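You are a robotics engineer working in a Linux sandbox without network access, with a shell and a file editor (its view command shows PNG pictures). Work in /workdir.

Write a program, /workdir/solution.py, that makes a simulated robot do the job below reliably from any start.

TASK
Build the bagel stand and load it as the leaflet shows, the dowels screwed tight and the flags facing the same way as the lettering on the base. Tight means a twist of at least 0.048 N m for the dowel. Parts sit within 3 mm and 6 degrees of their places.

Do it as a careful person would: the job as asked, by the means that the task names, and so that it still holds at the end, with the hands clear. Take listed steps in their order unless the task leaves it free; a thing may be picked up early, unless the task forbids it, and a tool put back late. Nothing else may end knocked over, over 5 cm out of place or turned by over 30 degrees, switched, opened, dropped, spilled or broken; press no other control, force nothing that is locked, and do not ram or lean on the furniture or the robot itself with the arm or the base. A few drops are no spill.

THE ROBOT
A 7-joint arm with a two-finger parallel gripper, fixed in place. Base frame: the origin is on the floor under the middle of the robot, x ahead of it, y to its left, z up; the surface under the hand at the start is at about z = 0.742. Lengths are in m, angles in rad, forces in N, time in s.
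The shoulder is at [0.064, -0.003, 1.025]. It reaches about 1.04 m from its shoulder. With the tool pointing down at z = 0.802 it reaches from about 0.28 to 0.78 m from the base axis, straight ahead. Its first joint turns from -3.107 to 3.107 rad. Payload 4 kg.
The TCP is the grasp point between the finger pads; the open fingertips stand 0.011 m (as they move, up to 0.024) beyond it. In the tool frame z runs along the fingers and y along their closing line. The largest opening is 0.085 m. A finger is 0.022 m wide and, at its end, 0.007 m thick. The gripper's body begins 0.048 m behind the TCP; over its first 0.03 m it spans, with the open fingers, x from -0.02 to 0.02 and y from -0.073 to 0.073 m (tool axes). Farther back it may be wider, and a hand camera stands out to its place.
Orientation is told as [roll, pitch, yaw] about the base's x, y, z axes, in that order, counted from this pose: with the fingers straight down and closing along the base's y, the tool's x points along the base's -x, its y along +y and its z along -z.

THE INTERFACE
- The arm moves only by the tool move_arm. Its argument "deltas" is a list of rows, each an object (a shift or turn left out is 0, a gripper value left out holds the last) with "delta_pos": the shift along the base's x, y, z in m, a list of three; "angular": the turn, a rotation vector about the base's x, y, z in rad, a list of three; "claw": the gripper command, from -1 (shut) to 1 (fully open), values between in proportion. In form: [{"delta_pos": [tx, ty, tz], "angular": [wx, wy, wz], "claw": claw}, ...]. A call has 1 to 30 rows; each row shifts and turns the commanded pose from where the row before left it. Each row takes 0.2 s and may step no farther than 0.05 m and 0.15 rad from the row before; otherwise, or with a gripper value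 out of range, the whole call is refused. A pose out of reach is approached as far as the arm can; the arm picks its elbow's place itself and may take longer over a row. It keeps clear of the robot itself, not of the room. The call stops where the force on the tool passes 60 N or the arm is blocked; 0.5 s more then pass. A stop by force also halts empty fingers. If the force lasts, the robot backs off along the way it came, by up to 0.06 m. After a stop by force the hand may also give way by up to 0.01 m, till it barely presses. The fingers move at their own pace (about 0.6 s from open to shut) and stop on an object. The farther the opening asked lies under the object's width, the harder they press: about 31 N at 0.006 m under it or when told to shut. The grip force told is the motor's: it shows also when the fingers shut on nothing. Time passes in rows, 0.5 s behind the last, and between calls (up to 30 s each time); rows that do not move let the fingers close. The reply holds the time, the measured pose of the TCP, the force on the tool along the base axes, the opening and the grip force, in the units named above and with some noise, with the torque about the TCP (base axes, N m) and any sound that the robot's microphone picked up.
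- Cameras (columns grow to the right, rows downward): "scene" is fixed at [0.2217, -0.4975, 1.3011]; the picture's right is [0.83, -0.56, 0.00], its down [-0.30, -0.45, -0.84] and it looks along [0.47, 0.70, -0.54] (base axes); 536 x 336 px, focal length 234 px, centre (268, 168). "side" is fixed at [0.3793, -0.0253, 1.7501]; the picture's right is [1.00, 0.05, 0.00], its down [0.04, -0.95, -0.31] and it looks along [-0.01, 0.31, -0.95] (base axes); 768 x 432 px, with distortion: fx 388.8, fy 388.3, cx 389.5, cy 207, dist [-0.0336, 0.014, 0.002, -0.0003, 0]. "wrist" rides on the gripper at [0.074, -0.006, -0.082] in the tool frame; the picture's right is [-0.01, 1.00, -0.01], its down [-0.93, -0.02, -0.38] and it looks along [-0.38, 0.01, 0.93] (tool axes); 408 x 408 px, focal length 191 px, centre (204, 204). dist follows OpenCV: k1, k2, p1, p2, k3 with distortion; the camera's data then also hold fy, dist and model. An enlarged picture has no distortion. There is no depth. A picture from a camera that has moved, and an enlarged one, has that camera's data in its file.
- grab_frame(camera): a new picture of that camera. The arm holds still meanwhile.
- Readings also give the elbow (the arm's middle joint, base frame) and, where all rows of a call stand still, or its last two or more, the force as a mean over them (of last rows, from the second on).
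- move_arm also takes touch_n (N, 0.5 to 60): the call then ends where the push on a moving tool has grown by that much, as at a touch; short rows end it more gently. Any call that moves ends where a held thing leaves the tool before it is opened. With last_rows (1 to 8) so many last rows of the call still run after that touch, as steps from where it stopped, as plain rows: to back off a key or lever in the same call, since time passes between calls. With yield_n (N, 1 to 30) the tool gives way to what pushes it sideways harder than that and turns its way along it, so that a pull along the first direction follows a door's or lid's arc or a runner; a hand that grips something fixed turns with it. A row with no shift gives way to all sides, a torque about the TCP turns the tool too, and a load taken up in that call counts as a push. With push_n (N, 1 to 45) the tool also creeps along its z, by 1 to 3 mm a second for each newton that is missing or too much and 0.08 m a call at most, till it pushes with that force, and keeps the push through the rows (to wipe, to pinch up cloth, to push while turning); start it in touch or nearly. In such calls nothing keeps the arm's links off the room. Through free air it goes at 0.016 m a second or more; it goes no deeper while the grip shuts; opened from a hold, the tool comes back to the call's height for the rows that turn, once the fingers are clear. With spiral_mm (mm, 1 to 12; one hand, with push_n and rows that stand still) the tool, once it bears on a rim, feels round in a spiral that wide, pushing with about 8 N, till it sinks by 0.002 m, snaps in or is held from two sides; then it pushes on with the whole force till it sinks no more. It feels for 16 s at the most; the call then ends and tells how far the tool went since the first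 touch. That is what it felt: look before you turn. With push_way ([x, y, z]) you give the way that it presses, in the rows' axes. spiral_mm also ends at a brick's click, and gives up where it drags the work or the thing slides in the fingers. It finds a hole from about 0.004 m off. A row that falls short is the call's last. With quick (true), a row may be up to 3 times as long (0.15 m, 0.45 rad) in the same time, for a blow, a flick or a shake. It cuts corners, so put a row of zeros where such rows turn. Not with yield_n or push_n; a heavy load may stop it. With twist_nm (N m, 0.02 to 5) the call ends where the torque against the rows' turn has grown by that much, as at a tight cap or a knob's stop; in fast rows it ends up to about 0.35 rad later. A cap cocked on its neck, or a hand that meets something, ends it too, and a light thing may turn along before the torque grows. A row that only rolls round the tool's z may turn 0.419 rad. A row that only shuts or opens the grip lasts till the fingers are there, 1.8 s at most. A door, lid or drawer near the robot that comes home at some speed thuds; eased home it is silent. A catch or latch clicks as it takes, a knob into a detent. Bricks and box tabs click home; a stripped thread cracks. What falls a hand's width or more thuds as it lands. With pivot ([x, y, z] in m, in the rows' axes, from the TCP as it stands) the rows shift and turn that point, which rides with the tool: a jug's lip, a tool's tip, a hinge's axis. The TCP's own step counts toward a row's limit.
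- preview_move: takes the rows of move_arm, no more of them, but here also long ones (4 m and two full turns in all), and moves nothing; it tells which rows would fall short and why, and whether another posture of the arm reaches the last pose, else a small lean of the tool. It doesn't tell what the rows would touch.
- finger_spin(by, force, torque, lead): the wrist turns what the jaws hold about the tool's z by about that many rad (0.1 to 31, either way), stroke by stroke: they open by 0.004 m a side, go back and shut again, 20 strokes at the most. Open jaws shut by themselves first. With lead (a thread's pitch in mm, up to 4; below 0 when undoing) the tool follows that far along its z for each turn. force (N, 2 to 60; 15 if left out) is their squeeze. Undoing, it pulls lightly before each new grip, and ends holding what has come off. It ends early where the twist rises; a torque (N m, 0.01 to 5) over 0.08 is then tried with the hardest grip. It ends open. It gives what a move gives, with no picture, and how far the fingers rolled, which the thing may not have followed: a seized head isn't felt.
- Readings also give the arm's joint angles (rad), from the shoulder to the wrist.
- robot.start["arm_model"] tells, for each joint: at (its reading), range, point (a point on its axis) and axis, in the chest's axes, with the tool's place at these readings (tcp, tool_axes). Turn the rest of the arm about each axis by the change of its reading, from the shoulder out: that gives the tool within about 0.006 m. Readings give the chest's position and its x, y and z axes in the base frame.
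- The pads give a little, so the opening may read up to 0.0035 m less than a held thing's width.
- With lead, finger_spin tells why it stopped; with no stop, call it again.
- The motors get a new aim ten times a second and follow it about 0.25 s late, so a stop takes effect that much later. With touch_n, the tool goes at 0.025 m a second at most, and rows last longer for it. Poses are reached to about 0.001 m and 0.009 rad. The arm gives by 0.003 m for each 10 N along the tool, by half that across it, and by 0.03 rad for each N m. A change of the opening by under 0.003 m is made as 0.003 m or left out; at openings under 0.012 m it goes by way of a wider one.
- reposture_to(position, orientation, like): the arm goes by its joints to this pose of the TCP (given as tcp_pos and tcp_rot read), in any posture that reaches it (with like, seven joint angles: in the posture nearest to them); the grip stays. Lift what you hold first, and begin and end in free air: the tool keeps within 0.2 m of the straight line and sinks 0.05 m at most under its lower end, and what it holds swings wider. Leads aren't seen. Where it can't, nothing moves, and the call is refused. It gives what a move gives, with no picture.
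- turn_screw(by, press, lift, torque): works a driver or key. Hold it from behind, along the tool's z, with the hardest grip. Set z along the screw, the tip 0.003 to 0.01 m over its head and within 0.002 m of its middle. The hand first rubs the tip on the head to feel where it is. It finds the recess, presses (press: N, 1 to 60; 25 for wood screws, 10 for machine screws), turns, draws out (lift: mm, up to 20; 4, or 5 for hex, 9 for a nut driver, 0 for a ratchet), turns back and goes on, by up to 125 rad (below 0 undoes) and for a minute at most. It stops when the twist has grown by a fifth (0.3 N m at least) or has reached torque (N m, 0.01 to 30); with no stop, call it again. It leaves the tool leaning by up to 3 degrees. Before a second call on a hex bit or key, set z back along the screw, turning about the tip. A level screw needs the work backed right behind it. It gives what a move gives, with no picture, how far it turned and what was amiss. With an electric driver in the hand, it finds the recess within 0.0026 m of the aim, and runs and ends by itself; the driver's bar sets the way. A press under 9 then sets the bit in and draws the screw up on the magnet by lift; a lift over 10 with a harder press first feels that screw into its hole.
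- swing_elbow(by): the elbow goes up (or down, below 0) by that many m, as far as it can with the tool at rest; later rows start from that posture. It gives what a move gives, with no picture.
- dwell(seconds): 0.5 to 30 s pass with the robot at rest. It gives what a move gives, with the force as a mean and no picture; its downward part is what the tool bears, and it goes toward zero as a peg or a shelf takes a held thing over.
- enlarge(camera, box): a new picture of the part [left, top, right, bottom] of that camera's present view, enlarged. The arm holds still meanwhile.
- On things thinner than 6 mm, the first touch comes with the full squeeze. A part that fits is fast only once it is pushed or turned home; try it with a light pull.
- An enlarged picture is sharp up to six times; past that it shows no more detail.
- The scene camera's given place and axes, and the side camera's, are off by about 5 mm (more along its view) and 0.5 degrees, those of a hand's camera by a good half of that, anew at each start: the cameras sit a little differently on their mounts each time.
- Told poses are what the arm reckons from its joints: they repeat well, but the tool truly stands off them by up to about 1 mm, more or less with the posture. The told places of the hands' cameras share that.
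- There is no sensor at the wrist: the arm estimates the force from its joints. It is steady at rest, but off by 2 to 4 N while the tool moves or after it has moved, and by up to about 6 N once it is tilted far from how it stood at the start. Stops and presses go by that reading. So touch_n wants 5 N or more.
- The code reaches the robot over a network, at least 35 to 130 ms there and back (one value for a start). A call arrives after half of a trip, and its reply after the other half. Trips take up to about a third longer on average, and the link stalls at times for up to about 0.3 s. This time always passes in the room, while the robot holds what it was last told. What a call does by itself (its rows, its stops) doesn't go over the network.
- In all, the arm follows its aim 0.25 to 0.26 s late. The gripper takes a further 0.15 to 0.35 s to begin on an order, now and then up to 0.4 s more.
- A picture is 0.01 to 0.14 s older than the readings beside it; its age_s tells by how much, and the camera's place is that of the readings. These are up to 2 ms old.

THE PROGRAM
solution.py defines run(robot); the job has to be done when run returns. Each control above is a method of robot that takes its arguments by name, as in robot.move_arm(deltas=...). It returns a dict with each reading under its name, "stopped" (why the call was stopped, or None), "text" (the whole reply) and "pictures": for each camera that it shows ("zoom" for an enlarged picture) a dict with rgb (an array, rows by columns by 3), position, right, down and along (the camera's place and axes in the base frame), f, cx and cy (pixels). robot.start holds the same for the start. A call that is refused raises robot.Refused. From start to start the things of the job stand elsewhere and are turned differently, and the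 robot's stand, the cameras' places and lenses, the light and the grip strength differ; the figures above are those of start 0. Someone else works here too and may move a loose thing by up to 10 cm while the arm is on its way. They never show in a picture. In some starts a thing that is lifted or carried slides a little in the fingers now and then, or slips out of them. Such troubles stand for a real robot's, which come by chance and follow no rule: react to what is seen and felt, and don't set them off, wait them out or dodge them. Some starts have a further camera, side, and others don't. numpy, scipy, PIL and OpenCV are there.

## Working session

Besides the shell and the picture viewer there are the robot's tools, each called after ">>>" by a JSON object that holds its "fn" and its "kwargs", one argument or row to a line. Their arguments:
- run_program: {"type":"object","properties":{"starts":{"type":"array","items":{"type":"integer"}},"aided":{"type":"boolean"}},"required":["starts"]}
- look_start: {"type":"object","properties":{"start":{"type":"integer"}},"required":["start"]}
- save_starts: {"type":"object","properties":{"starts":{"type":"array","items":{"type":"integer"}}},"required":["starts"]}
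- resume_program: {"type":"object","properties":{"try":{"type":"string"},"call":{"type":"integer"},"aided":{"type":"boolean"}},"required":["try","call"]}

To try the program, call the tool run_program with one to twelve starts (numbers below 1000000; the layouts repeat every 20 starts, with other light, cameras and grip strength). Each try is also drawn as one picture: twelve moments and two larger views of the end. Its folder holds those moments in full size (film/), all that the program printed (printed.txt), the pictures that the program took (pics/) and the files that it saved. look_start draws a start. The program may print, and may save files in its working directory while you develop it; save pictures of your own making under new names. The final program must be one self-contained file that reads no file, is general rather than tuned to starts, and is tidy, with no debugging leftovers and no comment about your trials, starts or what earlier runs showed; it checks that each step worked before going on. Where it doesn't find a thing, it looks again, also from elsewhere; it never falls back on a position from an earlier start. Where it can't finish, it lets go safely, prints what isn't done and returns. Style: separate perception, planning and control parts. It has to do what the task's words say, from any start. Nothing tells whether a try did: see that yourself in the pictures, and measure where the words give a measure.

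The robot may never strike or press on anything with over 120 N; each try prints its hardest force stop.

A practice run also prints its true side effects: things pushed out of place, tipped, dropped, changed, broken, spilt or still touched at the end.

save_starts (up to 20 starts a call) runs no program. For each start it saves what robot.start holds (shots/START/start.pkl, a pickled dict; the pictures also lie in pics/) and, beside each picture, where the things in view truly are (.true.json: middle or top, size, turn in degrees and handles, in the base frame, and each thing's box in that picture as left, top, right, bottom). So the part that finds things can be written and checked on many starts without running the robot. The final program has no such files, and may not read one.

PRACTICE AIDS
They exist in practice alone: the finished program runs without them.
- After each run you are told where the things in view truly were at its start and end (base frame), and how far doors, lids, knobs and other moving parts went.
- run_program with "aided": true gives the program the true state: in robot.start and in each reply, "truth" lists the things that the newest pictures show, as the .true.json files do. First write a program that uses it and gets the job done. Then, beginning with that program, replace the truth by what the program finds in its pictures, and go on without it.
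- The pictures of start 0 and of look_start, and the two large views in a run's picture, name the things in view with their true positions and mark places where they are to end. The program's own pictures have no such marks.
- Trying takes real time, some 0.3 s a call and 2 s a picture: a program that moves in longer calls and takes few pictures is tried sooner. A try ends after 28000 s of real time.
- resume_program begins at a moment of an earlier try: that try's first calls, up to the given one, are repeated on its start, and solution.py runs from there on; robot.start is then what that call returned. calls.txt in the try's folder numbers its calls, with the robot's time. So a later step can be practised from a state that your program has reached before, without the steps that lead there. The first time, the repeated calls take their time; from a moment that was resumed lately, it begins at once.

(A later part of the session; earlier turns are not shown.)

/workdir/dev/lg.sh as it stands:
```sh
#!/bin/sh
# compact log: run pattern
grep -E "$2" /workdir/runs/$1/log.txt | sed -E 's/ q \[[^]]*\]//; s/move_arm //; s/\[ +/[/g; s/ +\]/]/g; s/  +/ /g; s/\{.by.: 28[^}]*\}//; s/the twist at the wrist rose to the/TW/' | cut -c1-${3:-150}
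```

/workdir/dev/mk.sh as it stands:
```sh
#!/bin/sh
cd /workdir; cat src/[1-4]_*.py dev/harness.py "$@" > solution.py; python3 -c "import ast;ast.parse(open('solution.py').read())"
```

```bash
cd /workdir && sed -n 381,708p src/4_*.py; cat dev/harness.py
```

```text
                   slack(0.002, 0.002, 0.03, 0.1 * (step.kind == "flag")))
        if seen.match < FAIR_MATCH:
            return None
        if seat.shape.bore:
            post = replace(post, hidden_under=seen.points[:, 2].max())
        found = fit(post, [view.without([seen] if step.kind == "flag" else []) for view in views],
                    slack(0.001))
        if found.match > FAIR_MATCH:
            self.scene.post_shifts[step.post] += found.position - post.position
        return seen


class Fitter:
    """Takes parts in the hand and fits them to the stand."""

    def __init__(self, pilot):
        self.pilot, self.scene, self.reach = pilot, pilot.scene, pilot.reach
        self.arm, self.camera, self.planner = pilot.arm, pilot.camera, pilot.planner
        self.taken = None  # the part in the hand, where it was before
        self.grip = None

    @property
    def load(self):
        """The part in the hand, in the tool frame."""
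        return replace(self.taken, pose=inverse(self.grip.hand), hidden_under=0.0)

    @property
    def held(self):
        return self.load.at(self.arm.pose @ self.load.pose)

    def holds(self):
        return (abs(self.arm.opening - self.grip.width) < 0.0025 + 0.12 * self.grip.width
                and (self.taken.kind == "bagel" or self.arm.squeeze > LEAST_FIRM_GRIP))

    def squeeze_softly(self, width):
        """Close on soft food a little farther each time, till the grip just carries it.

        The jaws take no small steps, and they drive hard where they stall a millimetre short of
        their order. So each try starts from a wider opening and aims barely under the last.
        """
        opening = 0.99 * width
        while opening > 0.88 * width:
            self.arm.set_opening(opening)
            squeeze = self.arm.mean_squeeze(SOFT_GRIP)
            if squeeze > SOFT_GRIP:
                return
            opening -= 0.0002 if squeeze > SOFT_GRIP / 2 else 0.0004
            self.arm.set_opening(opening + 0.005)
        raise Setback("the fingers find nothing between them")

    def grasp(self, part, grip):
        """Look once more from just over the part, then close the fingers on it."""
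        arm = self.arm
        arm.set_opening(grip.opening)
        self.pilot.go(backed_off(grip.hand_at(part)))
        self.scene.forget(part)
        self.scene.last_handled = part.middle
        close = self.camera.close_up(part.points, 0.012).without(self.scene.posts)
        part = fit(part, [close], slack(0.002, 0.0003, yaw=0.05))
        if part.match < 0.5:
            raise Setback("the part is no longer where it was")
        hand = grip.hand_at(part)
        arm.slide(backed_off(hand, 0.8))
        arm.slide(hand, 0.004, touch_n=7)
        if not arm.is_at(hand, 0.003, 0.03):
            self.reach.failed.append(hand)
            raise Setback("the fingers met something on their way down")
        if part.kind == "bagel":
            self.squeeze_softly(grip.width)
        else:
            arm.set_opening(max(grip.width - 0.005, grip.width / 3))
        self.taken, self.grip = part, grip

    def take(self, part, grip):
        self.grasp(part, grip)
        if not (self.holds() and self.arm.rise(APPROACH, 0.01) and self.holds()):
            raise Setback("the part isn't in the hand")

    def let_go(self):
        self.scene.last_handled = self.held.middle
        self.arm.set_opening(max(np.ptp(self.load.points[:, 1]) + 0.008, 0.026))
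        self.taken = self.grip = None

    def set_down(self, placed):
        """Leave the held part in a pose on the table, and draw the fingers back from it."""
        arm, hand = self.arm, placed.pose @ self.grip.hand
        self.pilot.go(shifted(hand, APPROACH * UP), self.load)
        arm.slide(shifted(hand, 0.0005 * UP), 0.004, touch_n=7)
        self.let_go()
        self.scene.loose.append(placed)
        arm.slide(shifted(arm.pose, -APPROACH * hand[:3, 2]), 0.01)

    def put_back(self):
        """Set down what the hand holds where it came from, and lift the hand clear."""
        if self.taken and self.holds() and self.measure_load():
            self.set_down(self.taken)
        if self.taken:
            self.let_go()
        if self.arm.pose[2, 3] < self.scene.table + TRAVEL_HEIGHT + APPROACH:
            self.arm.rise(APPROACH)

    def drag(self, part, hand, shift):
        """Bear lightly on a part with the shut fingers, and slide it over the table."""
        arm = self.arm
        arm.set_opening(0.001)
        self.pilot.go(backed_off(hand))
        arm.slide(backed_off(hand, 0.3), 0.005, touch_n=6)
        if not arm.slide(shifted(hand, -0.018 * UP), 0.0015, touch_n=6):
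            arm.slide(shifted(arm.pose, shift), 0.004, push_n=7, push_way=[0, 0, -1])
        arm.rise(APPROACH)
        self.scene.forget(part)
        self.scene.loose.append(replace(part, pose=shifted(part.pose, 0.8 * shift), stray=True))

    def rearrange(self, part):
        """Bring a part into the open and as upright as it gets. Tells whether there was a way."""
        if plan := self.planner.clearing(part):
            self.take(*plan)
            _, placed = self.planner.resting_place(self.taken, self.grip)
            self.set_down(replace(placed, stray=True, hidden_under=0.0) if placed else self.taken)
        elif part.kind != "bagel" and part.stray and (plan := self.planner.drag(part)):
            self.drag(part, *plan)
        return bool(plan)

    def measure_load(self, view=None):
        """Correct the held part's pose in the hand from a view. Tells whether it is there."""
        held = self.held
        seen = fit_held(held, view or self.camera.close_up(held.points, 0.014), self.arm.pose)
        if seen.match > 0.4:
            self.grip = replace(self.grip, hand=inverse(seen.pose) @ self.arm.pose)
        return seen.match > 0.4

    def sight_entry(self, step, view):
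        """Where the view shows the hole or the post's top that the step's part goes to."""
        entry = self.scene.entry(step)
        if step.kind == "dowel":
            pixel = find_insert(view, entry, 0.008)
            return None if pixel is None else view.on_level(pixel, entry[2])
        top = replace(self.scene.post(step.post), hidden_under=entry[2] - 0.025)
        seen = fit(top, [view.without([self.held])], slack(0.0015))
        return seen.position if seen.match > 0.45 else None

    def line_up(self, step):
        """Bring the held part near its place, and measure both in one view. Gives the delivery."""
        entry = self.scene.entry(step)
        for _ in range(3):
            planned = self.grip
            _, delivery = self.planner.delivery(step, planned, self.arm.posture)
            if delivery is None:
                raise Setback("the part can't be brought to its place as it is held")
            seated = delivery.seated
            self.pilot.go(delivery.waiting, self.load)
            view = self.camera.close_up(np.vstack([self.held.points, entry]), 0.014)
            if not (self.holds() and self.measure_load(view)):
                raise Setback("the part has left the hand")
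            seen = self.sight_entry(step, view)
            if seen is not None and is_near(planned.hand, self.grip.hand, 0.004, 0.06):
                return replace(delivery, seated=seated.at(shifted(seated.pose, seen - entry)))
        raise Setback("the stand isn't where it was")

    def poise(self, pose):
        """Hold the part at this pose, however it has slid in the fingers."""
        for _ in range(3):
            aimed = self.grip.hand
            if not (self.arm.slide(pose @ aimed) and self.measure_load()):
                raise Setback("the part has left the hand")
            self.arm.settle(pose @ self.grip.hand)
            if is_near(aimed, self.grip.hand, 0.0015, 0.02):
                return

    def thread_on(self, step, delivery, offset):
        """Lower the part through its entry, aiming off by an offset. Tells whether it went."""
        arm, seated = self.arm, shifted(delivery.seated.pose, offset)
        depth = self.scene.entry(step)[2] - delivery.seated.points[:, 2].min()
        aim, enough = dict(dowel=(0.0085, 0.005), flag=(depth + 0.001, depth - 0.005)).get(
            step.kind, (0.018, 0.014))
        self.poise(shifted(seated, (depth + 0.007) * UP))
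        home = seated @ self.grip.hand
        arm.slide(shifted(home, (depth - aim) * UP), 0.0015, touch_n=6)
        entered = home[2, 3] + depth - arm.pose[2, 3] > enough
        if entered and delivery.seated.shape.bore:
            low = shifted(home, (delivery.drop + 0.0015) * UP)
            if arm.slide(low, 0.005, touch_n=9):
                arm.settle(low)
        if entered:
            self.let_go()
        arm.rise(max(home[2, 3] + depth + 0.02 - arm.pose[2, 3], APPROACH * entered))
        return entered

    def put(self, step):
        """Line the held part up by sight and lower it into place; feel round if it sticks."""
        for ahead, sideways in ((0, 0), (0, 0), (1, 0), (-1, 0), (0, 1), (0, -1), (2, 0), (-2, 0)):
            delivery, across = self.line_up(step), self.arm.pose[:3, 1]
            offset = 0.002 * (ahead * np.cross(UP, across) + sideways * across)
            if self.thread_on(step, delivery, offset):
                return
        raise Setback("the part doesn't go on")

    def tighten(self, step):
        """Grasp the dowel that stands in its hole from straight above, and screw it tight."""
        arm, post = self.arm, self.scene.post(step.post)
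        loose = post.at(shifted(post.pose, THREAD_TRAVEL * UP))
        hand = pose_of(loose.position - 0.01 * UP, hand_axes(self.reach.azimuth(post.position)))
        arm.set_opening(0.036)
        with self.scene.assuming(loose):
            self.pilot.go(shifted(hand, APPROACH * UP))
        arm.settle(shifted(hand, APPROACH * UP))
        view = self.camera.close_up(loose.points, 0.015)
        if fit(loose, [view], slack(0.003, 0.002, 0.03)).match < 0.4:
            raise Setback("the dowel doesn't stand in its hole")
        if not arm.slide(hand, 0.005, touch_n=7):
            raise Setback("the fingers met something on their way down")
        tight = any(arm.screw_in() and arm.screw_in() for _ in range(5))
        arm.set_opening(0.03)
        arm.rise(APPROACH)
        if not tight:
            raise Setback("the dowel doesn't come tight")

    def straighten(self, step, part):
        """Grasp a part that is on the stand but not in its seat, and move it there."""
        if plan := self.planner.grasp(part, step):
            correction = turned_like(self.scene.seat(step), part).pose @ inverse(part.pose)
            self.grasp(*plan)
            hand = shifted(correction @ self.taken.pose @ self.grip.hand, 0.001 * UP)
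            if self.arm.slide(hand, 0.003, touch_n=7):
                self.arm.settle(hand)
            self.let_go()
            self.arm.rise(APPROACH)


class Job:
    """Finds the kit, then takes the leaflet's steps one by one and checks each."""

    def __init__(self, robot):
        self.robot, self.pilot = robot, Pilot(robot)
        self.scene, self.scout, self.fitter = self.pilot.scene, Scout(self.pilot), Fitter(self.pilot)
        self.under_way = None  # the step whose part was taken last, till it is found in place

    def persist(self, action):
        """Try something till it works, with the hand freed after each setback."""
        for attempt in range(ATTEMPTS):
            try:
                if attempt:
                    self.fitter.put_back()
                return action(attempt)
            except (Setback, self.robot.Refused) as setback:
                reason = str(setback)
        raise Setback(reason)

    def prepare(self, _attempt):
        self.scout.measure_base()
        self.scout.read_leaflet()
        self.scout.find_front()

    def fetch(self, steps):
        """Take a part for one of the steps, and tell which. An awkward one is rearranged first."""
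        for _ in range(ATTEMPTS):
            awkward = []
            for step, part in self.scout.parts_for(steps):
                if plan := self.pilot.planner.grasp(part, step):
                    self.fitter.take(*plan)
                    return step
                if not part.stray:
                    awkward.append(part)
                elif self.fitter.rearrange(part):
                    break
            else:
                if not any(map(self.fitter.rearrange, awkward)):
                    break
        raise Setback("no part for the next step is found within the hand's reach")

    def adjust(self, step):
        """Look at a step's part on the stand, and set it right where it is off. Gives the part."""
        part = self.scout.inspect(step)
        for notable in NOTABLE_MISFITS:
            if part and step.kind != "dowel" and self.scene.misfit(step, part) > notable:
                self.fitter.straighten(step, part)
                part = self.scout.inspect(step)
        return part

    def readjust(self):
        """Set right those parts on the stand that a falling part may have struck."""
        for step in self.scene.exposed_steps:
            self.scene.done.remove(step)
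            try:
                self.adjust(step)
            finally:
                self.scene.done.append(step)

    def finish(self, step):
        """Tighten the step's part if it is a dowel, and see that it is in its place."""
        if step.kind == "dowel":
            self.fitter.tighten(step)
        part = self.adjust(step)
        if part is None or self.scene.misfit(step, part) > MOST_MISFIT:
            raise Setback(f"the {step} isn't in its place")
        self.scene.done.append(step)
        self.under_way = None

    def advance(self, attempt):
        """Get one more step done. After a setback, first see how things stand."""
        if attempt:
            self.scout.survey(SURVEY_SHIFTS[(attempt - 1) % len(SURVEY_SHIFTS)])
            if not (self.under_way and self.scout.inspect(self.under_way)):
                self.under_way = None
                self.scout.round_up()
                if self.scene.strays:
                    self.readjust()
        if not self.under_way:
            self.under_way = self.fetch(self.scene.open_stages[0])
            self.fitter.put(self.under_way)
        self.finish(self.under_way)

    def run(self):
        try:
            self.persist(self.prepare)
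            while self.scene.open_stages:
                self.persist(self.advance)
            print("The stand is built and loaded.")
        except Setback as setback:
            left = ", ".join(str(step) for stage in self.scene.open_stages for step in stage)
            print(f"Stopped because {setback}. Not done: {left or 'the whole stand'}.")
        with suppress(Setback, self.robot.Refused):
            self.fitter.put_back()
            self.pilot.hover(self.scout.ahead)


def run(robot):
    Job(robot).run()


# ---- dev harness
import pickle, time, inspect, sys, traceback, zlib, base64
LOG=[]; EXTRA={}; FITS=[]; NOTES=[]; CALLS=[0]; JOB=[]; OUT=open('log.txt','w'); STATES={}
np.set_printoptions(precision=4,suppress=True,linewidth=200)
def log(*a): print('[%d]'%CALLS[0],*a,file=OUT,flush=True)
def note(*a): log('NOTE',*a); NOTES.append('[%d] '%CALLS[0]+' '.join(map(str,a)))
METHODS={n:c for c in (Pilot,Scout,Fitter,Job) for n,f in c.__dict__.items() if inspect.isfunction(f) and n[0]!='_'}
def where(n=3):
    f=sys._getframe(2); o=[]
    while f:
        nm=f.f_code.co_name
        if nm in METHODS and nm not in('look_at','look_around','advance','persist','run','prepare','go','hover'): o.append(nm)
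        f=f.f_back
    return '<'.join(o[:n])
class Spy:
    def __init__(s,r): s.r=r; s.start=r.start; s.Refused=r.Refused; s.truth=r.start.get('truth')
    def __getattr__(s,n):
        def call(**k):
            try: o=getattr(s.r,n)(**k)
            except s.Refused as e: (log if n=='reposture_to' else note)('REFUSED',n,str(e)[:30]); raise
            CALLS[0]+=1; s.truth=o.get('truth')
            if 'tcp_pos' in o:
                short=[x for x in o if 'reach' in x]; snd=[(x,o[x]) for x in o if 'sound' in x or 'heard' in x]
                log(n,where(1),len(k.get('deltas',[])),{a:b for a,b in k.items() if a!='deltas'} or '','t%.0f'%o['clock'],np.array(o['tcp_pos']),'F',np.round(o['force'],1),'op %.4f %.1fN'%(o['opening'],o['finger_force']),'q',np.round(o['joint angles'],1),o['stopped'] or '',short or '',snd or '',o.get('fingers rolled',''))
                if short or snd or (o['stopped'] and n!='finger_spin' and where(1)!='thread_on'): note(where(1),(o['stopped'] or '')[:40],short and 'SHORT' or '',snd or '')
            return o
        return call
_enl=Camera._enlarge
def _enlarge(self,*a):
    v=_enl(self,*a); v.index=len(LOG)
    LOG.append(dict(v.picture,tag=where(1),H=self.arm.pose,opening=self.arm.opening,me=self.mount_error,cast=v.cast,truth=self.robot.truth,call=CALLS[0]))
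    log('pic',v.index,where(1)); return v
Camera._enlarge=_enlarge
_fit=fit
def fit(g,views,spread):
    t=_fit(g,views,spread); w=where(1)
    if w not in('find_parts','find_stray'):
        FITS.append(dict(tag=w,kind=g.kind,colour=g.colour,guess=g.pose,pose=t.pose,match=t.match,hid=g.hidden_under,views=[v.index for v in views],spread=spread,call=CALLS[0]))
        log('fit',w,g.kind,g.colour,'m %.2f'%t.match,'d',((t.position-g.position)*1e3).round(1),'rot',np.degrees(turn_vector(t.pose[:3,:3]@g.pose[:3,:3].T)).round(1),t.position)
    return t
def traced(name):
    f=getattr(METHODS[name],name)
    def g(self,*a,**k):
        try: r=f(self,*a,**k)
        except Setback as e:
            if not hasattr(e,'seen'): e.seen=1; note('SETBACK',name,e)
            raise
        if name=='grasp': log('CHOSE',a[0].kind,a[0].colour,a[0].position,'m %.2f tilt %.2f'%(a[0].match,tilt_of(a[0].pose)),'lean %.2f w %.3f op %.3f skew %.1f'%(a[1].lean,a[1].width,a[1].opening,a[1].skew))
        if name=='examine': log('STRAYS',[(t.colour,'%.2f'%t.match,t.middle.round(3).tolist(),round(np.degrees(tilt_of(t.pose)))) for t in self.scene.strays])
        if name=='rearrange': note('REARRANGE',a[0].kind,r)
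        if name=='straighten': note('STRAIGHTEN',a[0].kind,'%.2f'%self.scene.misfit(*a))
        if name=='inspect' and r: log('MISFIT',a[0],'%.2f'%self.scene.misfit(a[0],r))
        if name=='survey': log('LOOSE',[(t.colour,round(t.match,2)) for t in self.scene.loose])
        if name=='squeeze_softly': log('SOFT %.4f %.1f'%(self.arm.opening,self.arm.squeeze))
        if name=='sight_entry': log('entry',None if r is None else ((r-self.scene.entry(a[0]))*1e3).round(1))
        if name in('prepare','advance'):
            sc=self.scene; STATES[CALLS[0]]=dict(pose=sc.base.pose,scale=sc.scale,me=self.pilot.camera.mount_error,cast=self.pilot.camera.cast,stages=[[tuple(vars(s).values()) for s in st] for st in sc.stages],done=[tuple(vars(s).values()) for s in sc.done],
                loose=[(t.kind,t.colour,t.pose,t.match,t.hidden_under) for t in sc.loose],fix=[tuple(vars(s).values()) for s in sc.board],cups=[tuple(vars(s).values()) for s in sc.cups],area=list(sc.work_area),shifts=sc.post_shifts.copy()); log('STATE saved',len(sc.done))
        return r
    setattr(METHODS[name],name,g)
for _n in METHODS: traced(_n)
_init=Job.__init__
def __init(self,r): _init(self,r); JOB.append(self)
Job.__init__=__init
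def restore(j,blob):
    d=pickle.loads(zlib.decompress(base64.b64decode(blob))); sc=j.scene; sc.set_base(d['pose'],d['scale']); j.pilot.camera.mount_error=d['me']; j.pilot.camera.cast=d['cast']; j.scout.ahead=j.pilot.reach.azimuth(sc.base.position)
    sc.stages=[[Step(*s) for s in st] for st in d['stages']]; sc.done=[Step(*s) for s in d['done']]; sc.loose=[Thing(k,c,sc.shapes[k],p,m,h) for k,c,p,m,h in d['loose']]
    sc.board=[Solid(*s) for s in d['fix'][-2:]]; sc.cups=[Solid(*s) for s in d['cups']]; sc.work_area=d['area']; sc.post_shifts=d.get('shifts',sc.post_shifts)
run2=run
def run(robot):
    t0=time.process_time()
    try: run2(Spy(robot))
    except Exception: note('CRASH',traceback.format_exc()[-500:])
    finally:
        j=JOB[-1]
        if j.scene.base: EXTRA.update(pose=j.scene.base.pose,scale=j.scene.scale,table=j.scene.table,seats=[(str(s),s.kind,s.colour,j.scene.seat(s).pose) for st in j.scene.stages for s in st])
        EXTRA.update(me=j.pilot.camera.mount_error,mount=j.pilot.camera.mount,start={k:v for k,v in robot.start.items() if k!='pictures'},fits=FITS,states=STATES,notes=NOTES)
        pickle.dump(LOG,open('d.pkl','wb')); pickle.dump(EXTRA,open('x.pkl','wb'))
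        print('done',len(j.scene.done) if j.scene else None,'cpu %.0f'%(time.process_time()-t0),'; '.join(NOTES)[-500:])
```

>>> {"fn": "resume_program", "kwargs": {
  "try": "041_start48",
  "call": 378,
  "aided": true
}}

```text
start 48: the program ran to its end; ended at 3505 s after 1305 calls; force stops 0; side effects: none; picture: runs/045_start48/film.png
truly, at the start (base frame, m): collar middle [0.118, 0.583, 0.752], turned 2.0 degrees; plain mini bagel middle [0.643, 0.195, 0.756], turned 48.0 degrees; plain mini bagel middle [0.226, 0.39, 0.756], turned -39.0 degrees; plain mini bagel middle [0.556, 0.061, 0.756], turned 134.0 degrees; plain flag middle [0.697, 0.336, 0.77], turned -165.0 degrees; collar middle [0.366, 0.238, 0.752], turned -146.0 degrees; cocoa mini bagel middle [0.305, 0.344, 0.756], turned -146.0 degrees; cocoa mini bagel middle [0.479, 0.72, 0.756], turned -147.0 degrees; green tea flag middle [0.524, 0.488, 0.77], turned 27.0 degrees; collar middle [0.21, 0.523, 0.752], turned -112.0 degrees; green tea mini bagel middle [0.654, 0.398, 0.756], turned 158.0 degrees; green tea mini bagel middle [0.493, 0.193, 0.756], turned 173.0 degrees; green tea mini bagel middle [0.465, 0.574, 0.756], turned 130.0 degrees; cocoa flag middle [0.534, 0.251, 0.77], turned 111.0 degrees; dowel middle [0.291, 0.675, 0.822], turned -132.0 degrees; dowel middle [0.328, 0.638, 0.822], turned -132.0 degrees
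truly, at the end (base frame, m): collar middle [0.449, 0.325, 0.782], turned -41.0 degrees; plain mini bagel middle [0.356, 0.474, 0.846], turned 69.0 degrees; plain mini bagel middle [0.357, 0.475, 0.801], turned -23.0 degrees; plain mini bagel middle [0.356, 0.474, 0.823], turned -173.0 degrees; plain flag middle [0.356, 0.475, 0.914], turned -58.0 degrees; collar middle [0.357, 0.475, 0.782], turned 137.0 degrees; cocoa mini bagel middle [0.403, 0.4, 0.801], turned -112.0 degrees; cocoa mini bagel middle [0.403, 0.399, 0.823], turned -66.0 degrees; green tea flag middle [0.402, 0.4, 0.914], turned 119.0 degrees; collar middle [0.402, 0.399, 0.782], turned -139.0 degrees; green tea mini bagel middle [0.449, 0.325, 0.846], turned -124.0 degrees; green tea mini bagel middle [0.45, 0.326, 0.801], turned 176.0 degrees; green tea mini bagel middle [0.449, 0.325, 0.823], turned 155.0 degrees; cocoa flag middle [0.448, 0.326, 0.914], turned 122.0 degrees; dowel middle [0.449, 0.325, 0.834], turned -101.0 degrees; dowel middle [0.402, 0.4, 0.834], turned -82.0 degrees
The stand is built and loaded.
done 17 cpu 234 TBACK put x; [767] STRAIGHTEN bagel 1.01; [799] SETBACK grasp the part is no longer where it was; [863] REARRANGE bagel True; [892] REARRANGE bagel True; [964] STRAIGHTEN bagel 0.75; [983] line_up   [('heard', 'thud')]; [984] DROPPED flag [0.51 0.27 0.91]; [984] SETBACK put x; [1076] line_up   [('heard', 'thud')]; [1077] DROPPED flag [0.5  0.45 0.91]; [1077] SETBACK put x; [1182] line_up   [('heard', 'thud')]; [1183] DROPPED flag [0.55 0.4  0.91]; [1183] SETBACK put x; [1269] REARRANGE flag True
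```

```bash
cd /workdir; dev/lg.sh 045_start48 'NOTE|MISFIT|STRAYS' 170 | head -100
```

```text
[29] NOTE line_up [('heard', 'thud')]
[30] NOTE DROPPED bagel [0.49 0.2 0.87]
[30] NOTE SETBACK put x
[59] STRAYS [('lime', '1.00', [0.496, 0.191, 0.755], 0)]
[63] MISFIT golden bagel on the left 0.45
[67] MISFIT brown bagel on the middle 0.30
[73] STRAYS [('lime', '1.00', [0.496, 0.191, 0.755], 0)]
[110] MISFIT lime bagel on the right 0.41
[126] NOTE line_up [('heard', 'thud')]
[127] NOTE DROPPED bagel [0.56 0.06 0.96]
[127] NOTE SETBACK put x
[154] STRAYS [('golden', '0.99', [0.558, 0.075, 0.755], 0)]
[158] MISFIT golden bagel on the left 0.47
[162] MISFIT brown bagel on the middle 0.26
[166] MISFIT lime bagel on the right 0.48
[172] STRAYS [('golden', '0.99', [0.558, 0.075, 0.755], 0)]
[205] MISFIT golden bagel on the left 0.30
[235] NOTE line_up [('heard', 'thud')]
[236] NOTE DROPPED bagel [0.54 0.32 0.96]
[236] NOTE SETBACK put x
[263] STRAYS [('lime', '1.00', [0.533, 0.332, 0.755], 0)]
[269] MISFIT brown bagel on the middle 0.23
[273] MISFIT lime bagel on the right 0.42
[277] MISFIT golden bagel on the left 0.46
[285] STRAYS [('lime', '0.99', [0.532, 0.332, 0.755], 0)]
[315] MISFIT lime bagel on the right 1.00
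[331] NOTE STRAIGHTEN bagel 1.00
[336] MISFIT lime bagel on the right 0.21
[363] NOTE line_up [('heard', 'thud')]
[364] NOTE DROPPED bagel [0.36 0.61 0.98]
[364] NOTE SETBACK put x
[393] STRAYS [('brown', '0.98', [0.421, 0.568, 0.755], 180)]
[397] MISFIT brown bagel on the middle 0.31
[402] MISFIT golden bagel on the left 0.35
[407] MISFIT lime bagel on the right 0.23
[416] STRAYS [('brown', '0.97', [0.421, 0.568, 0.755], 180)]
[438] NOTE REARRANGE bagel True
[445] STRAYS [('brown', '1.00', [0.478, 0.182, 0.772], 90)]
[466] NOTE REARRANGE bagel True
[474] STRAYS [('brown', '1.00', [0.207, 0.557, 0.755], 0)]
[510] MISFIT brown bagel on the middle 0.43
[539] NOTE DROPPED bagel [0.36 0.43 0.96]
[539] NOTE SETBACK put x
[566] STRAYS [('golden', '0.96', [0.26, 0.33, 0.755], 0)]
[570] MISFIT golden bagel on the left 0.81
[587] NOTE STRAIGHTEN bagel 0.81
[596] MISFIT golden bagel on the left 0.33
[600] MISFIT lime bagel on the right 0.23
[607] MISFIT brown bagel on the middle 0.94
[626] NOTE STRAIGHTEN bagel 0.94
[632] MISFIT brown bagel on the middle 0.27
[638] STRAYS [('golden', '0.94', [0.259, 0.33, 0.755], 0)]
[677] MISFIT golden bagel on the left 0.70
[693] NOTE STRAIGHTEN bagel 0.70
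[698] MISFIT golden bagel on the left 0.28
[716] NOTE line_up [('heard', 'thud')]
[717] NOTE DROPPED bagel [0.5 0.34 0.97]
[717] NOTE SETBACK put x
[743] STRAYS [('lime', '1.00', [0.605, 0.552, 0.755], 180)]
[748] MISFIT lime bagel on the right 1.01
[767] NOTE STRAIGHTEN bagel 1.01
[772] MISFIT lime bagel on the right 0.08
[779] MISFIT brown bagel on the middle 0.18
[783] MISFIT golden bagel on the left 0.28
[793] STRAYS [('lime', '1.00', [0.605, 0.552, 0.755], 180)]
[799] NOTE SETBACK grasp the part is no longer where it was
[822] STRAYS [('lime', '1.00', [0.605, 0.552, 0.755], 180)]
[827] MISFIT lime bagel on the right 0.11
[831] MISFIT brown bagel on the middle 0.14
[838] MISFIT golden bagel on the left 0.26
[844] STRAYS [('lime', '1.00', [0.605, 0.552, 0.755], 180)]
[863] NOTE REARRANGE bagel True
[871] STRAYS [('lime', '1.00', [0.21, 0.563, 0.772], 90)]
[892] NOTE REARRANGE bagel True
[899] STRAYS [('lime', '1.00', [0.209, 0.559, 0.755], 0)]
[936] MISFIT lime bagel on the right 0.75
[964] NOTE STRAIGHTEN bagel 0.75
[970] MISFIT lime bagel on the right 0.20
[983] NOTE line_up [('heard', 'thud')]
[984] NOTE DROPPED flag [0.51 0.27 0.91]
[984] NOTE SETBACK put x
[1014] STRAYS [('red', '0.92', [0.509, 0.274, 0.77], 0)]
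[1018] MISFIT brown bagel on the middle 0.16
[1025] MISFIT golden bagel on the left 0.27
[1032] MISFIT lime bagel on the right 0.18
[1039] STRAYS [('red', '0.95', [0.509, 0.274, 0.77], 0)]
[1063] MISFIT red flag on the right 0.25
[1076] NOTE line_up [('heard', 'thud')]
[1077] NOTE DROPPED flag [0.5 0.45 0.91]
[1077] NOTE SETBACK put x
[1107] STRAYS [('green', '0.95', [0.496, 0.455, 0.77], 0)]
[1114] MISFIT brown bagel on the middle 0.25
[1121] MISFIT golden bagel on the left 0.27
[1129] MISFIT lime bagel on the right 0.19
[1134] MISFIT red flag on the right 0.24
[1143] STRAYS [('green', '0.86', [0.496, 0.456, 0.77], 0)]
[1169] MISFIT green flag on the middle 0.50
[1182] NOTE line_up [('heard', 'thud')]
[1183] NOTE DROPPED flag [0.55 0.4 0.91]
[1183] NOTE SETBACK put x
```

View /workdir/runs/045_start48/film.png

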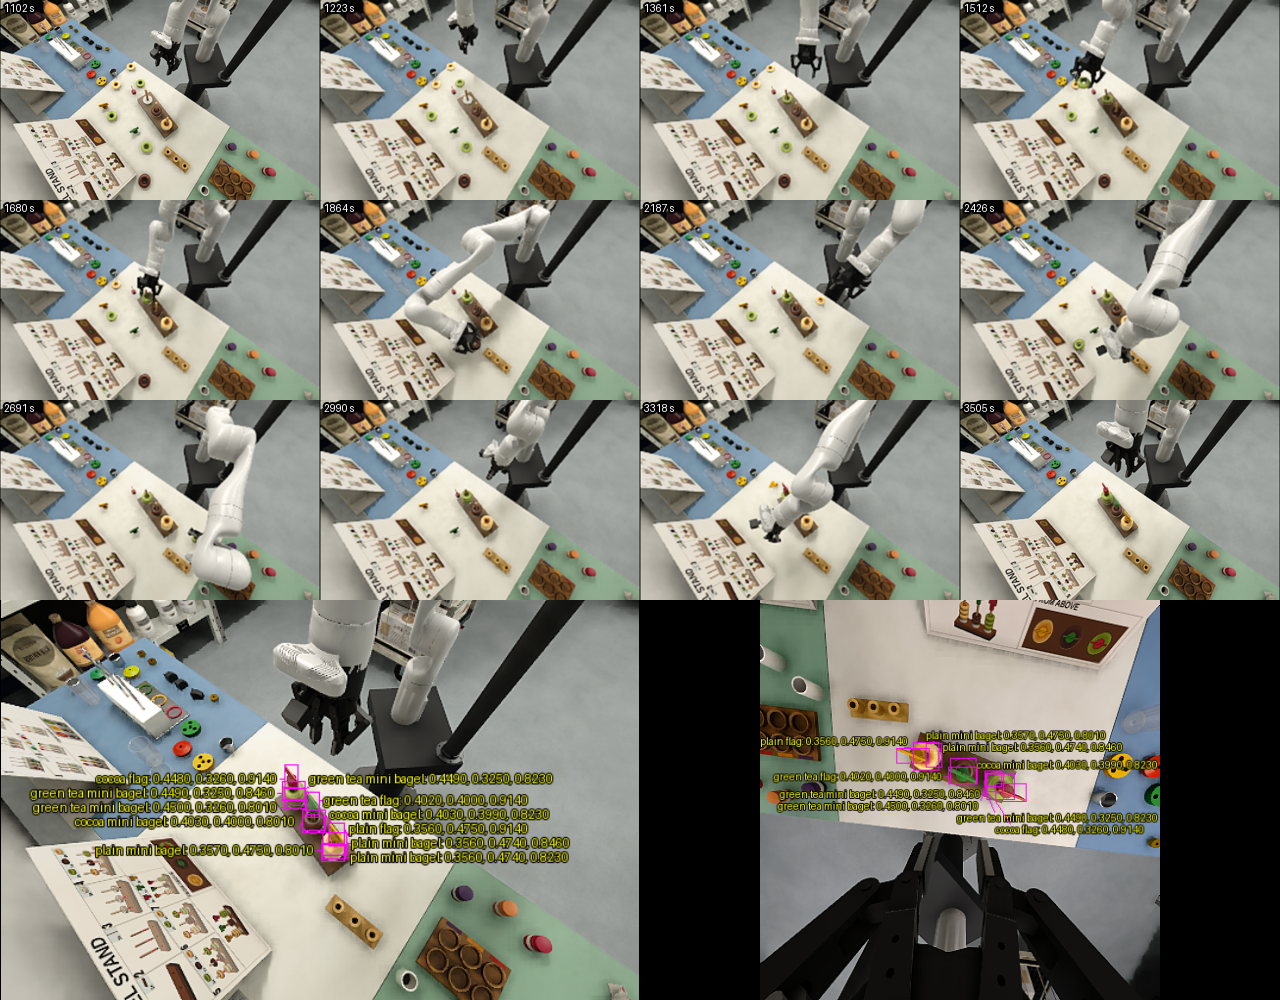

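```bash
cd /workdir && cp -r src old/src_ctx5 && dev/mk.sh && dev/lg.sh 045_start48 'fit grasp' 150 | sed -n 1,30p; df -h /workdir | tail -1; du -sh runs
```

```text
[8] fit grasp bagel lime m 1.00 d [-0. 1.2 -0.3] rot [0. 0. 1.1] [0.4937 0.1928 0.7552]
[78] fit grasp bagel lime m 1.00 d [0.1 0.3 -0.2] rot [-0. 0. 0.3] [0.4965 0.1912 0.7552]
[117] fit grasp bagel golden m 0.79 d [0.2 0.1 0.4] rot [0. 0. 0.3] [0.556 0.0607 0.7558]
[178] fit grasp bagel golden m 0.66 d [0.1 0.1 0.5] rot [-0. -0. 0.2] [0.5582 0.0754 0.7559]
[211] fit grasp bagel lime m 1.00 d [-0.2 -0. -0.1] rot [0. 0. 0.7] [0.4657 0.5741 0.7552]
[289] fit grasp bagel lime m 1.00 d [0.1 0.2 -0.1] rot [0. 0. 1.2] [0.5325 0.3317 0.7553]
[319] fit grasp bagel lime m 1.00 d [0.3 0.3 -0.1] rot [-0. 0. 0.6] [0.4519 0.3231 0.8228]
[342] fit grasp bagel brown m 1.00 d [-0.4 -0.2 -0.4] rot [0. 0. 0.] [0.4793 0.7203 0.7549]
[420] fit grasp bagel brown m 1.00 d [-0.2 0.2 -0.7] rot [0. -0. 0.3] [0.4203 0.5687 0.7547]
[449] fit grasp bagel brown m 1.00 d [-0. -0. -0.4] rot [0. -0. -1.2] [0.4781 0.1819 0.7714]
[480] fit grasp bagel brown m 1.00 d [0. 0.3 -0.5] rot [-0. 0. 0.2] [0.2068 0.5575 0.7549]
[516] fit grasp bagel golden m 0.90 d [-0. 0.2 0.3] rot [0. 0. -0.2] [0.6435 0.1951 0.7558]
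[573] fit grasp bagel golden m 1.00 d [-0.1 0.6 0.] rot [0. 0. -1.4] [0.3562 0.4777 0.8236]
[612] fit grasp bagel brown m 0.89 d [0.2 0.2 -0.2] rot [0. -0. 0.4] [0.4058 0.3993 0.8227]
[642] fit grasp bagel golden m 1.00 d [0.2 -0.2 0.4] rot [-0. 0. -0.2] [0.2596 0.3302 0.7558]
[682] fit grasp bagel golden m 1.00 d [0.2 0.1 0.4] rot [0. 0. 0.] [0.3552 0.4737 0.8458]
[704] fit grasp bagel lime m 1.00 d [-0.9 -0.6 -0.3] rot [0. 0. 0.4] [0.654 0.3973 0.7551]
[753] fit grasp bagel lime m 1.00 d [-0.2 0.1 0.1] rot [-0. -0. -0.4] [0.4466 0.324 0.8228]
[799] fit grasp bagel lime m 0.00 d [0. 0. 0.] rot [0. 0. 0.] [0.6052 0.552 0.7554]
[848] fit grasp bagel lime m 1.00 d [0.3 0.3 -0.] rot [0. -0. 0.3] [0.6054 0.5523 0.7554]
[875] fit grasp bagel lime m 1.00 d [-0.4 0.1 0.1] rot [0. -0. 0.5] [0.2093 0.5636 0.7718]
[903] fit grasp bagel lime m 1.00 d [-0.2 -0. -0.4] rot [0. 0. -0.3] [0.2089 0.559 0.755]
[940] fit grasp bagel lime m 1.00 d [0.1 0.3 -0.2] rot [0. 0. 0.5] [0.4509 0.3232 0.8454]
[976] fit grasp flag red m 0.99 d [-0.5 0.5 -0.3] rot [0. 0. 0.3] [0.5343 0.2509 0.765]
[1044] fit grasp flag red m 0.96 d [0.3 -0.3 -0.4] rot [-0. -0. -0.] [0.5096 0.2737 0.7653]
[1069] fit grasp flag green m 0.99 d [-0.6 -0.1 -0.3] rot [0. 0. 0.2] [0.5243 0.488 0.765]
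[1149] fit grasp flag green m 0.98 d [-0.3 -0.2 -0.3] rot [0. -0. 0.1] [0.4959 0.4554 0.7654]
[1175] fit grasp flag yellow m 0.99 d [-0.5 0. -0.2] rot [0. 0. -0.6] [0.6977 0.3357 0.7649]
[1257] fit grasp flag yellow m 0.97 d [-0. 0.6 -0.4] rot [-0. -0. 0.1] [0.5342 0.2009 0.7559]
[1281] fit grasp flag yellow m 0.99 d [0.1 0.3 -0.4] rot [-0. -0. 0.2] [0.6165 0.3474 0.7653]
/dev/vda        252G  4.2G   77G   6% /
2.6G	runs
```

>>> {"fn": "run_program", "kwargs": {
  "starts": [54,56,57,60]
}}

```text
start 54: the program ran to its end; ended at 1499 s after 682 calls; force stops 0; side effects: none; picture: runs/046_start54/film.png
truly, at the start (base frame, m): collar middle [0.172, 0.578, 0.756], turned 109.0 degrees; plain mini bagel middle [0.357, 0.313, 0.76], turned -88.0 degrees; plain mini bagel middle [0.099, 0.599, 0.76], turned 11.0 degrees; plain mini bagel middle [0.181, 0.671, 0.76], turned 27.0 degrees; plain flag middle [0.529, 0.174, 0.773], turned 178.0 degrees; collar middle [0.412, 0.265, 0.756], turned -30.0 degrees; cocoa mini bagel middle [0.456, 0.537, 0.76], turned -127.0 degrees; cocoa mini bagel middle [0.644, 0.238, 0.76], turned -13.0 degrees; green tea flag middle [0.481, 0.297, 0.773], turned -114.0 degrees; collar middle [0.242, 0.359, 0.756], turned -119.0 degrees; green tea mini bagel middle [0.366, 0.635, 0.76], turned -98.0 degrees; green tea mini bagel middle [0.63, 0.457, 0.76], turned -42.0 degrees; green tea mini bagel middle [0.086, 0.454, 0.76], turned -105.0 degrees; cocoa flag middle [0.302, 0.409, 0.773], turned -18.0 degrees; dowel middle [0.271, 0.766, 0.823], turned -103.0 degrees; dowel middle [0.32, 0.759, 0.823], turned -103.0 degrees
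truly, at the end (base frame, m): collar middle [0.417, 0.422, 0.784], turned 47.0 degrees; plain mini bagel middle [0.298, 0.541, 0.802], turned -57.0 degrees; plain mini bagel middle [0.299, 0.539, 0.824], turned -49.0 degrees; plain mini bagel middle [0.299, 0.539, 0.845], turned 27.0 degrees; plain flag middle [0.299, 0.54, 0.909], turned -45.0 degrees; collar middle [0.358, 0.481, 0.784], turned 30.0 degrees; cocoa mini bagel middle [0.357, 0.481, 0.824], turned -114.0 degrees; cocoa mini bagel middle [0.358, 0.482, 0.802], turned 32.0 degrees; green tea flag middle [0.359, 0.481, 0.909], turned -46.0 degrees; collar middle [0.298, 0.54, 0.784], turned 165.0 degrees; green tea mini bagel middle [0.418, 0.424, 0.824], turned -143.0 degrees; green tea mini bagel middle [0.419, 0.422, 0.845], turned -25.0 degrees; green tea mini bagel middle [0.417, 0.423, 0.802], turned 166.0 degrees; cocoa flag middle [0.418, 0.422, 0.909], turned -46.0 degrees; dowel middle [0.299, 0.54, 0.834], turned 55.0 degrees; dowel middle [0.418, 0.423, 0.834], turned 76.0 degrees
The stand is built and loaded.
done 17 cpu 77

start 56: the program ran to its end; ended at 2375 s after 1140 calls; force stops 0; side effects: none; picture: runs/046_start56/film.png
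truly, at the start (base frame, m): collar middle [0.203, 0.468, 0.747], turned 13.0 degrees; plain mini bagel middle [0.502, 0.572, 0.75], turned -3.0 degrees; plain mini bagel middle [0.046, 0.6, 0.75], turned -172.0 degrees; plain mini bagel middle [0.117, 0.546, 0.75], turned 23.0 degrees; plain flag middle [0.663, 0.374, 0.764], turned -29.0 degrees; collar middle [0.11, 0.692, 0.747], turned -109.0 degrees; cocoa mini bagel middle [0.221, 0.625, 0.75], turned 133.0 degrees; cocoa mini bagel middle [0.291, 0.37, 0.75], turned -130.0 degrees; cocoa flag middle [0.644, 0.492, 0.764], turned -45.0 degrees; collar middle [0.581, 0.286, 0.747], turned -125.0 degrees; green tea mini bagel middle [0.562, 0.424, 0.75], turned 129.0 degrees; green tea mini bagel middle [0.489, 0.209, 0.75], turned 24.0 degrees; green tea mini bagel middle [0.51, 0.328, 0.75], turned 83.0 degrees; green tea flag middle [0.389, 0.395, 0.764], turned 47.0 degrees; dowel middle [0.257, 0.802, 0.815], turned -155.0 degrees; dowel middle [0.272, 0.761, 0.815], turned -155.0 degrees
truly, at the end (base frame, m): collar middle [0.309, 0.589, 0.775], turned -26.0 degrees; plain mini bagel middle [0.31, 0.592, 0.794], turned 14.0 degrees; plain mini bagel middle [0.309, 0.59, 0.816], turned 131.0 degrees; plain mini bagel middle [0.309, 0.59, 0.837], turned 15.0 degrees; plain flag middle [0.308, 0.589, 0.904], turned 140.0 degrees; collar middle [0.44, 0.481, 0.775], turned 179.0 degrees; cocoa mini bagel middle [0.377, 0.536, 0.816], turned 150.0 degrees; cocoa mini bagel middle [0.375, 0.535, 0.794], turned -177.0 degrees; cocoa flag middle [0.375, 0.535, 0.904], turned -40.0 degrees; collar middle [0.375, 0.535, 0.775], turned -80.0 degrees; green tea mini bagel middle [0.441, 0.482, 0.837],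 turned 147.0 degrees; green tea mini bagel middle [0.441, 0.482, 0.794], turned 106.0 degrees; green tea mini bagel middle [0.439, 0.481, 0.816], turned 87.0 degrees; green tea flag middle [0.441, 0.481, 0.904], turned -40.0 degrees; dowel middle [0.441, 0.481, 0.826], turned 125.0 degrees; dowel middle [0.375, 0.535, 0.826], turned 132.0 degrees
The stand is built and loaded.
done 17 cpu 109 its way (stopped in row 9: the arm was blocked (arm near the robot's body); the commanded pose is now the measured one); [255] STRAIGHTEN collar 0.74; [309] STRAIGHTEN collar 0.77; [332] STRAIGHTEN collar 0.84; [389] STRAIGHTEN collar 1.07; [454] STRAIGHTEN bagel 0.66; [493] STRAIGHTEN bagel 0.97; [569] STRAIGHTEN bagel 1.01; [598] STRAIGHTEN bagel 1.05; [680] STRAIGHTEN bagel 0.75; [714] STRAIGHTEN bagel 1.13; [782] STRAIGHTEN bagel 0.68; [983] STRAIGHTEN bagel 0.87; [1128] STRAIGHTEN flag 0.75

start 57: the program ran to its end; ended at 1614 s after 700 calls; force stops 0; side effects: none; picture: runs/046_start57/film.png
truly, at the start (base frame, m): collar middle [0.681, 0.215, 0.756], turned 179.0 degrees; plain mini bagel middle [0.269, 0.333, 0.759], turned 146.0 degrees; plain mini bagel middle [0.169, 0.481, 0.759], turned -141.0 degrees; plain mini bagel middle [0.45, 0.193, 0.759], turned -35.0 degrees; plain flag middle [0.828, 0.356, 0.773], turned -79.0 degrees; collar middle [0.468, 0.493, 0.756], turned 166.0 degrees; cocoa mini bagel middle [0.621, 0.266, 0.759], turned -17.0 degrees; cocoa mini bagel middle [0.331, 0.231, 0.759], turned -129.0 degrees; green tea flag middle [0.6, 0.373, 0.773], turned 107.0 degrees; collar middle [0.225, 0.57, 0.756], turned -31.0 degrees; green tea mini bagel middle [0.556, 0.04, 0.759], turned 97.0 degrees; green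 tea mini bagel middle [0.604, 0.137, 0.759], turned 103.0 degrees; green tea mini bagel middle [0.247, 0.479, 0.759], turned 72.0 degrees; cocoa flag middle [0.776, 0.303, 0.773], turned 78.0 degrees; dowel middle [0.31, 0.645, 0.824], turned -120.0 degrees; dowel middle [0.35, 0.622, 0.824], turned -118.0 degrees
truly, at the end (base frame, m): collar middle [0.512, 0.299, 0.784], turned -132.0 degrees; plain mini bagel middle [0.382, 0.413, 0.803], turned 75.0 degrees; plain mini bagel middle [0.382, 0.413, 0.847], turned 161.0 degrees; plain mini bagel middle [0.381, 0.413, 0.825], turned -59.0 degrees; plain flag middle [0.381, 0.413, 0.914], turned -42.0 degrees; collar middle [0.446, 0.356, 0.784], turned 64.0 degrees; cocoa mini bagel middle [0.447, 0.355, 0.825], turned -43.0 degrees; cocoa mini bagel middle [0.447, 0.355, 0.803], turned -51.0 degrees; green tea flag middle [0.447, 0.356, 0.914], turned 139.0 degrees; collar middle [0.381, 0.413, 0.784], turned -72.0 degrees; green tea mini bagel middle [0.512, 0.299, 0.803], turned 176.0 degrees; green tea mini bagel middle [0.512, 0.3, 0.847], turned 107.0 degrees; green tea mini bagel middle [0.512, 0.3, 0.825], turned 91.0 degrees; cocoa flag middle [0.512, 0.299, 0.914], turned 139.0 degrees; dowel middle [0.511, 0.299, 0.836], turned 133.0 degrees; dowel middle [0.446, 0.356, 0.836], turned 160.0 degrees
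The stand is built and loaded.
done 17 cpu 75 [458] STRAIGHTEN bagel 0.69

start 60: the program ran to its end; ended at 1572 s after 727 calls; force stops 0; side effects: none; picture: runs/046_start60/film.png
truly, at the start (base frame, m): collar middle [0.605, 0.145, 0.749], turned -135.0 degrees; plain mini bagel middle [0.533, 0.177, 0.753], turned -122.0 degrees; plain mini bagel middle [0.153, 0.496, 0.753], turned -55.0 degrees; plain mini bagel middle [0.197, 0.382, 0.753], turned -48.0 degrees; plain flag middle [0.762, 0.368, 0.767], turned 106.0 degrees; collar middle [0.249, 0.573, 0.749], turned 88.0 degrees; cocoa mini bagel middle [0.623, 0.296, 0.753], turned -145.0 degrees; cocoa mini bagel middle [0.537, 0.389, 0.753], turned -132.0 degrees; cocoa flag middle [0.689, 0.263, 0.767], turned 153.0 degrees; collar middle [0.308, 0.53, 0.749], turned 143.0 degrees; green tea mini bagel middle [0.558, -0.048, 0.753], turned -145.0 degrees; green tea mini bagel middle [0.442, 0.088, 0.753], turned -69.0 degrees; green tea mini bagel middle [0.424, 0.183, 0.753], turned 81.0 degrees; green tea flag middle [0.8, 0.405, 0.767], turned 131.0 degrees; dowel middle [0.373, 0.585, 0.818], turned -112.0 degrees; dowel middle [0.423, 0.565, 0.818], turned -112.0 degrees
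truly, at the end (base frame, m): collar middle [0.367, 0.408, 0.778], turned -91.0 degrees; plain mini bagel middle [0.367, 0.409, 0.841], turned -92.0 degrees; plain mini bagel middle [0.368, 0.41, 0.819], turned -131.0 degrees; plain mini bagel middle [0.368, 0.41, 0.797], turned -36.0 degrees; plain flag middle [0.368, 0.409, 0.908], turned 133.0 degrees; collar middle [0.486, 0.284, 0.778], turned 57.0 degrees; cocoa mini bagel middle [0.428, 0.344, 0.819], turned -135.0 degrees; cocoa mini bagel middle [0.428, 0.345, 0.797], turned -29.0 degrees; cocoa flag middle [0.426, 0.346, 0.908], turned 133.0 degrees; collar middle [0.427, 0.347, 0.778], turned 110.0 degrees; green tea mini bagel middle [0.486, 0.285, 0.841], turned -116.0 degrees; green tea mini bagel middle [0.487, 0.283, 0.797], turned -86.0 degrees; green tea mini bagel middle [0.487, 0.283, 0.819], turned 49.0 degrees; green tea flag middle [0.487, 0.284, 0.908], turned 133.0 degrees; dowel middle [0.368, 0.409, 0.83], turned -5.0 degrees; dowel middle [0.427, 0.346, 0.83], turned -7.0 degrees
The stand is built and loaded.
done 17 cpu 69 [646] STRAIGHTEN bagel 0.82
```

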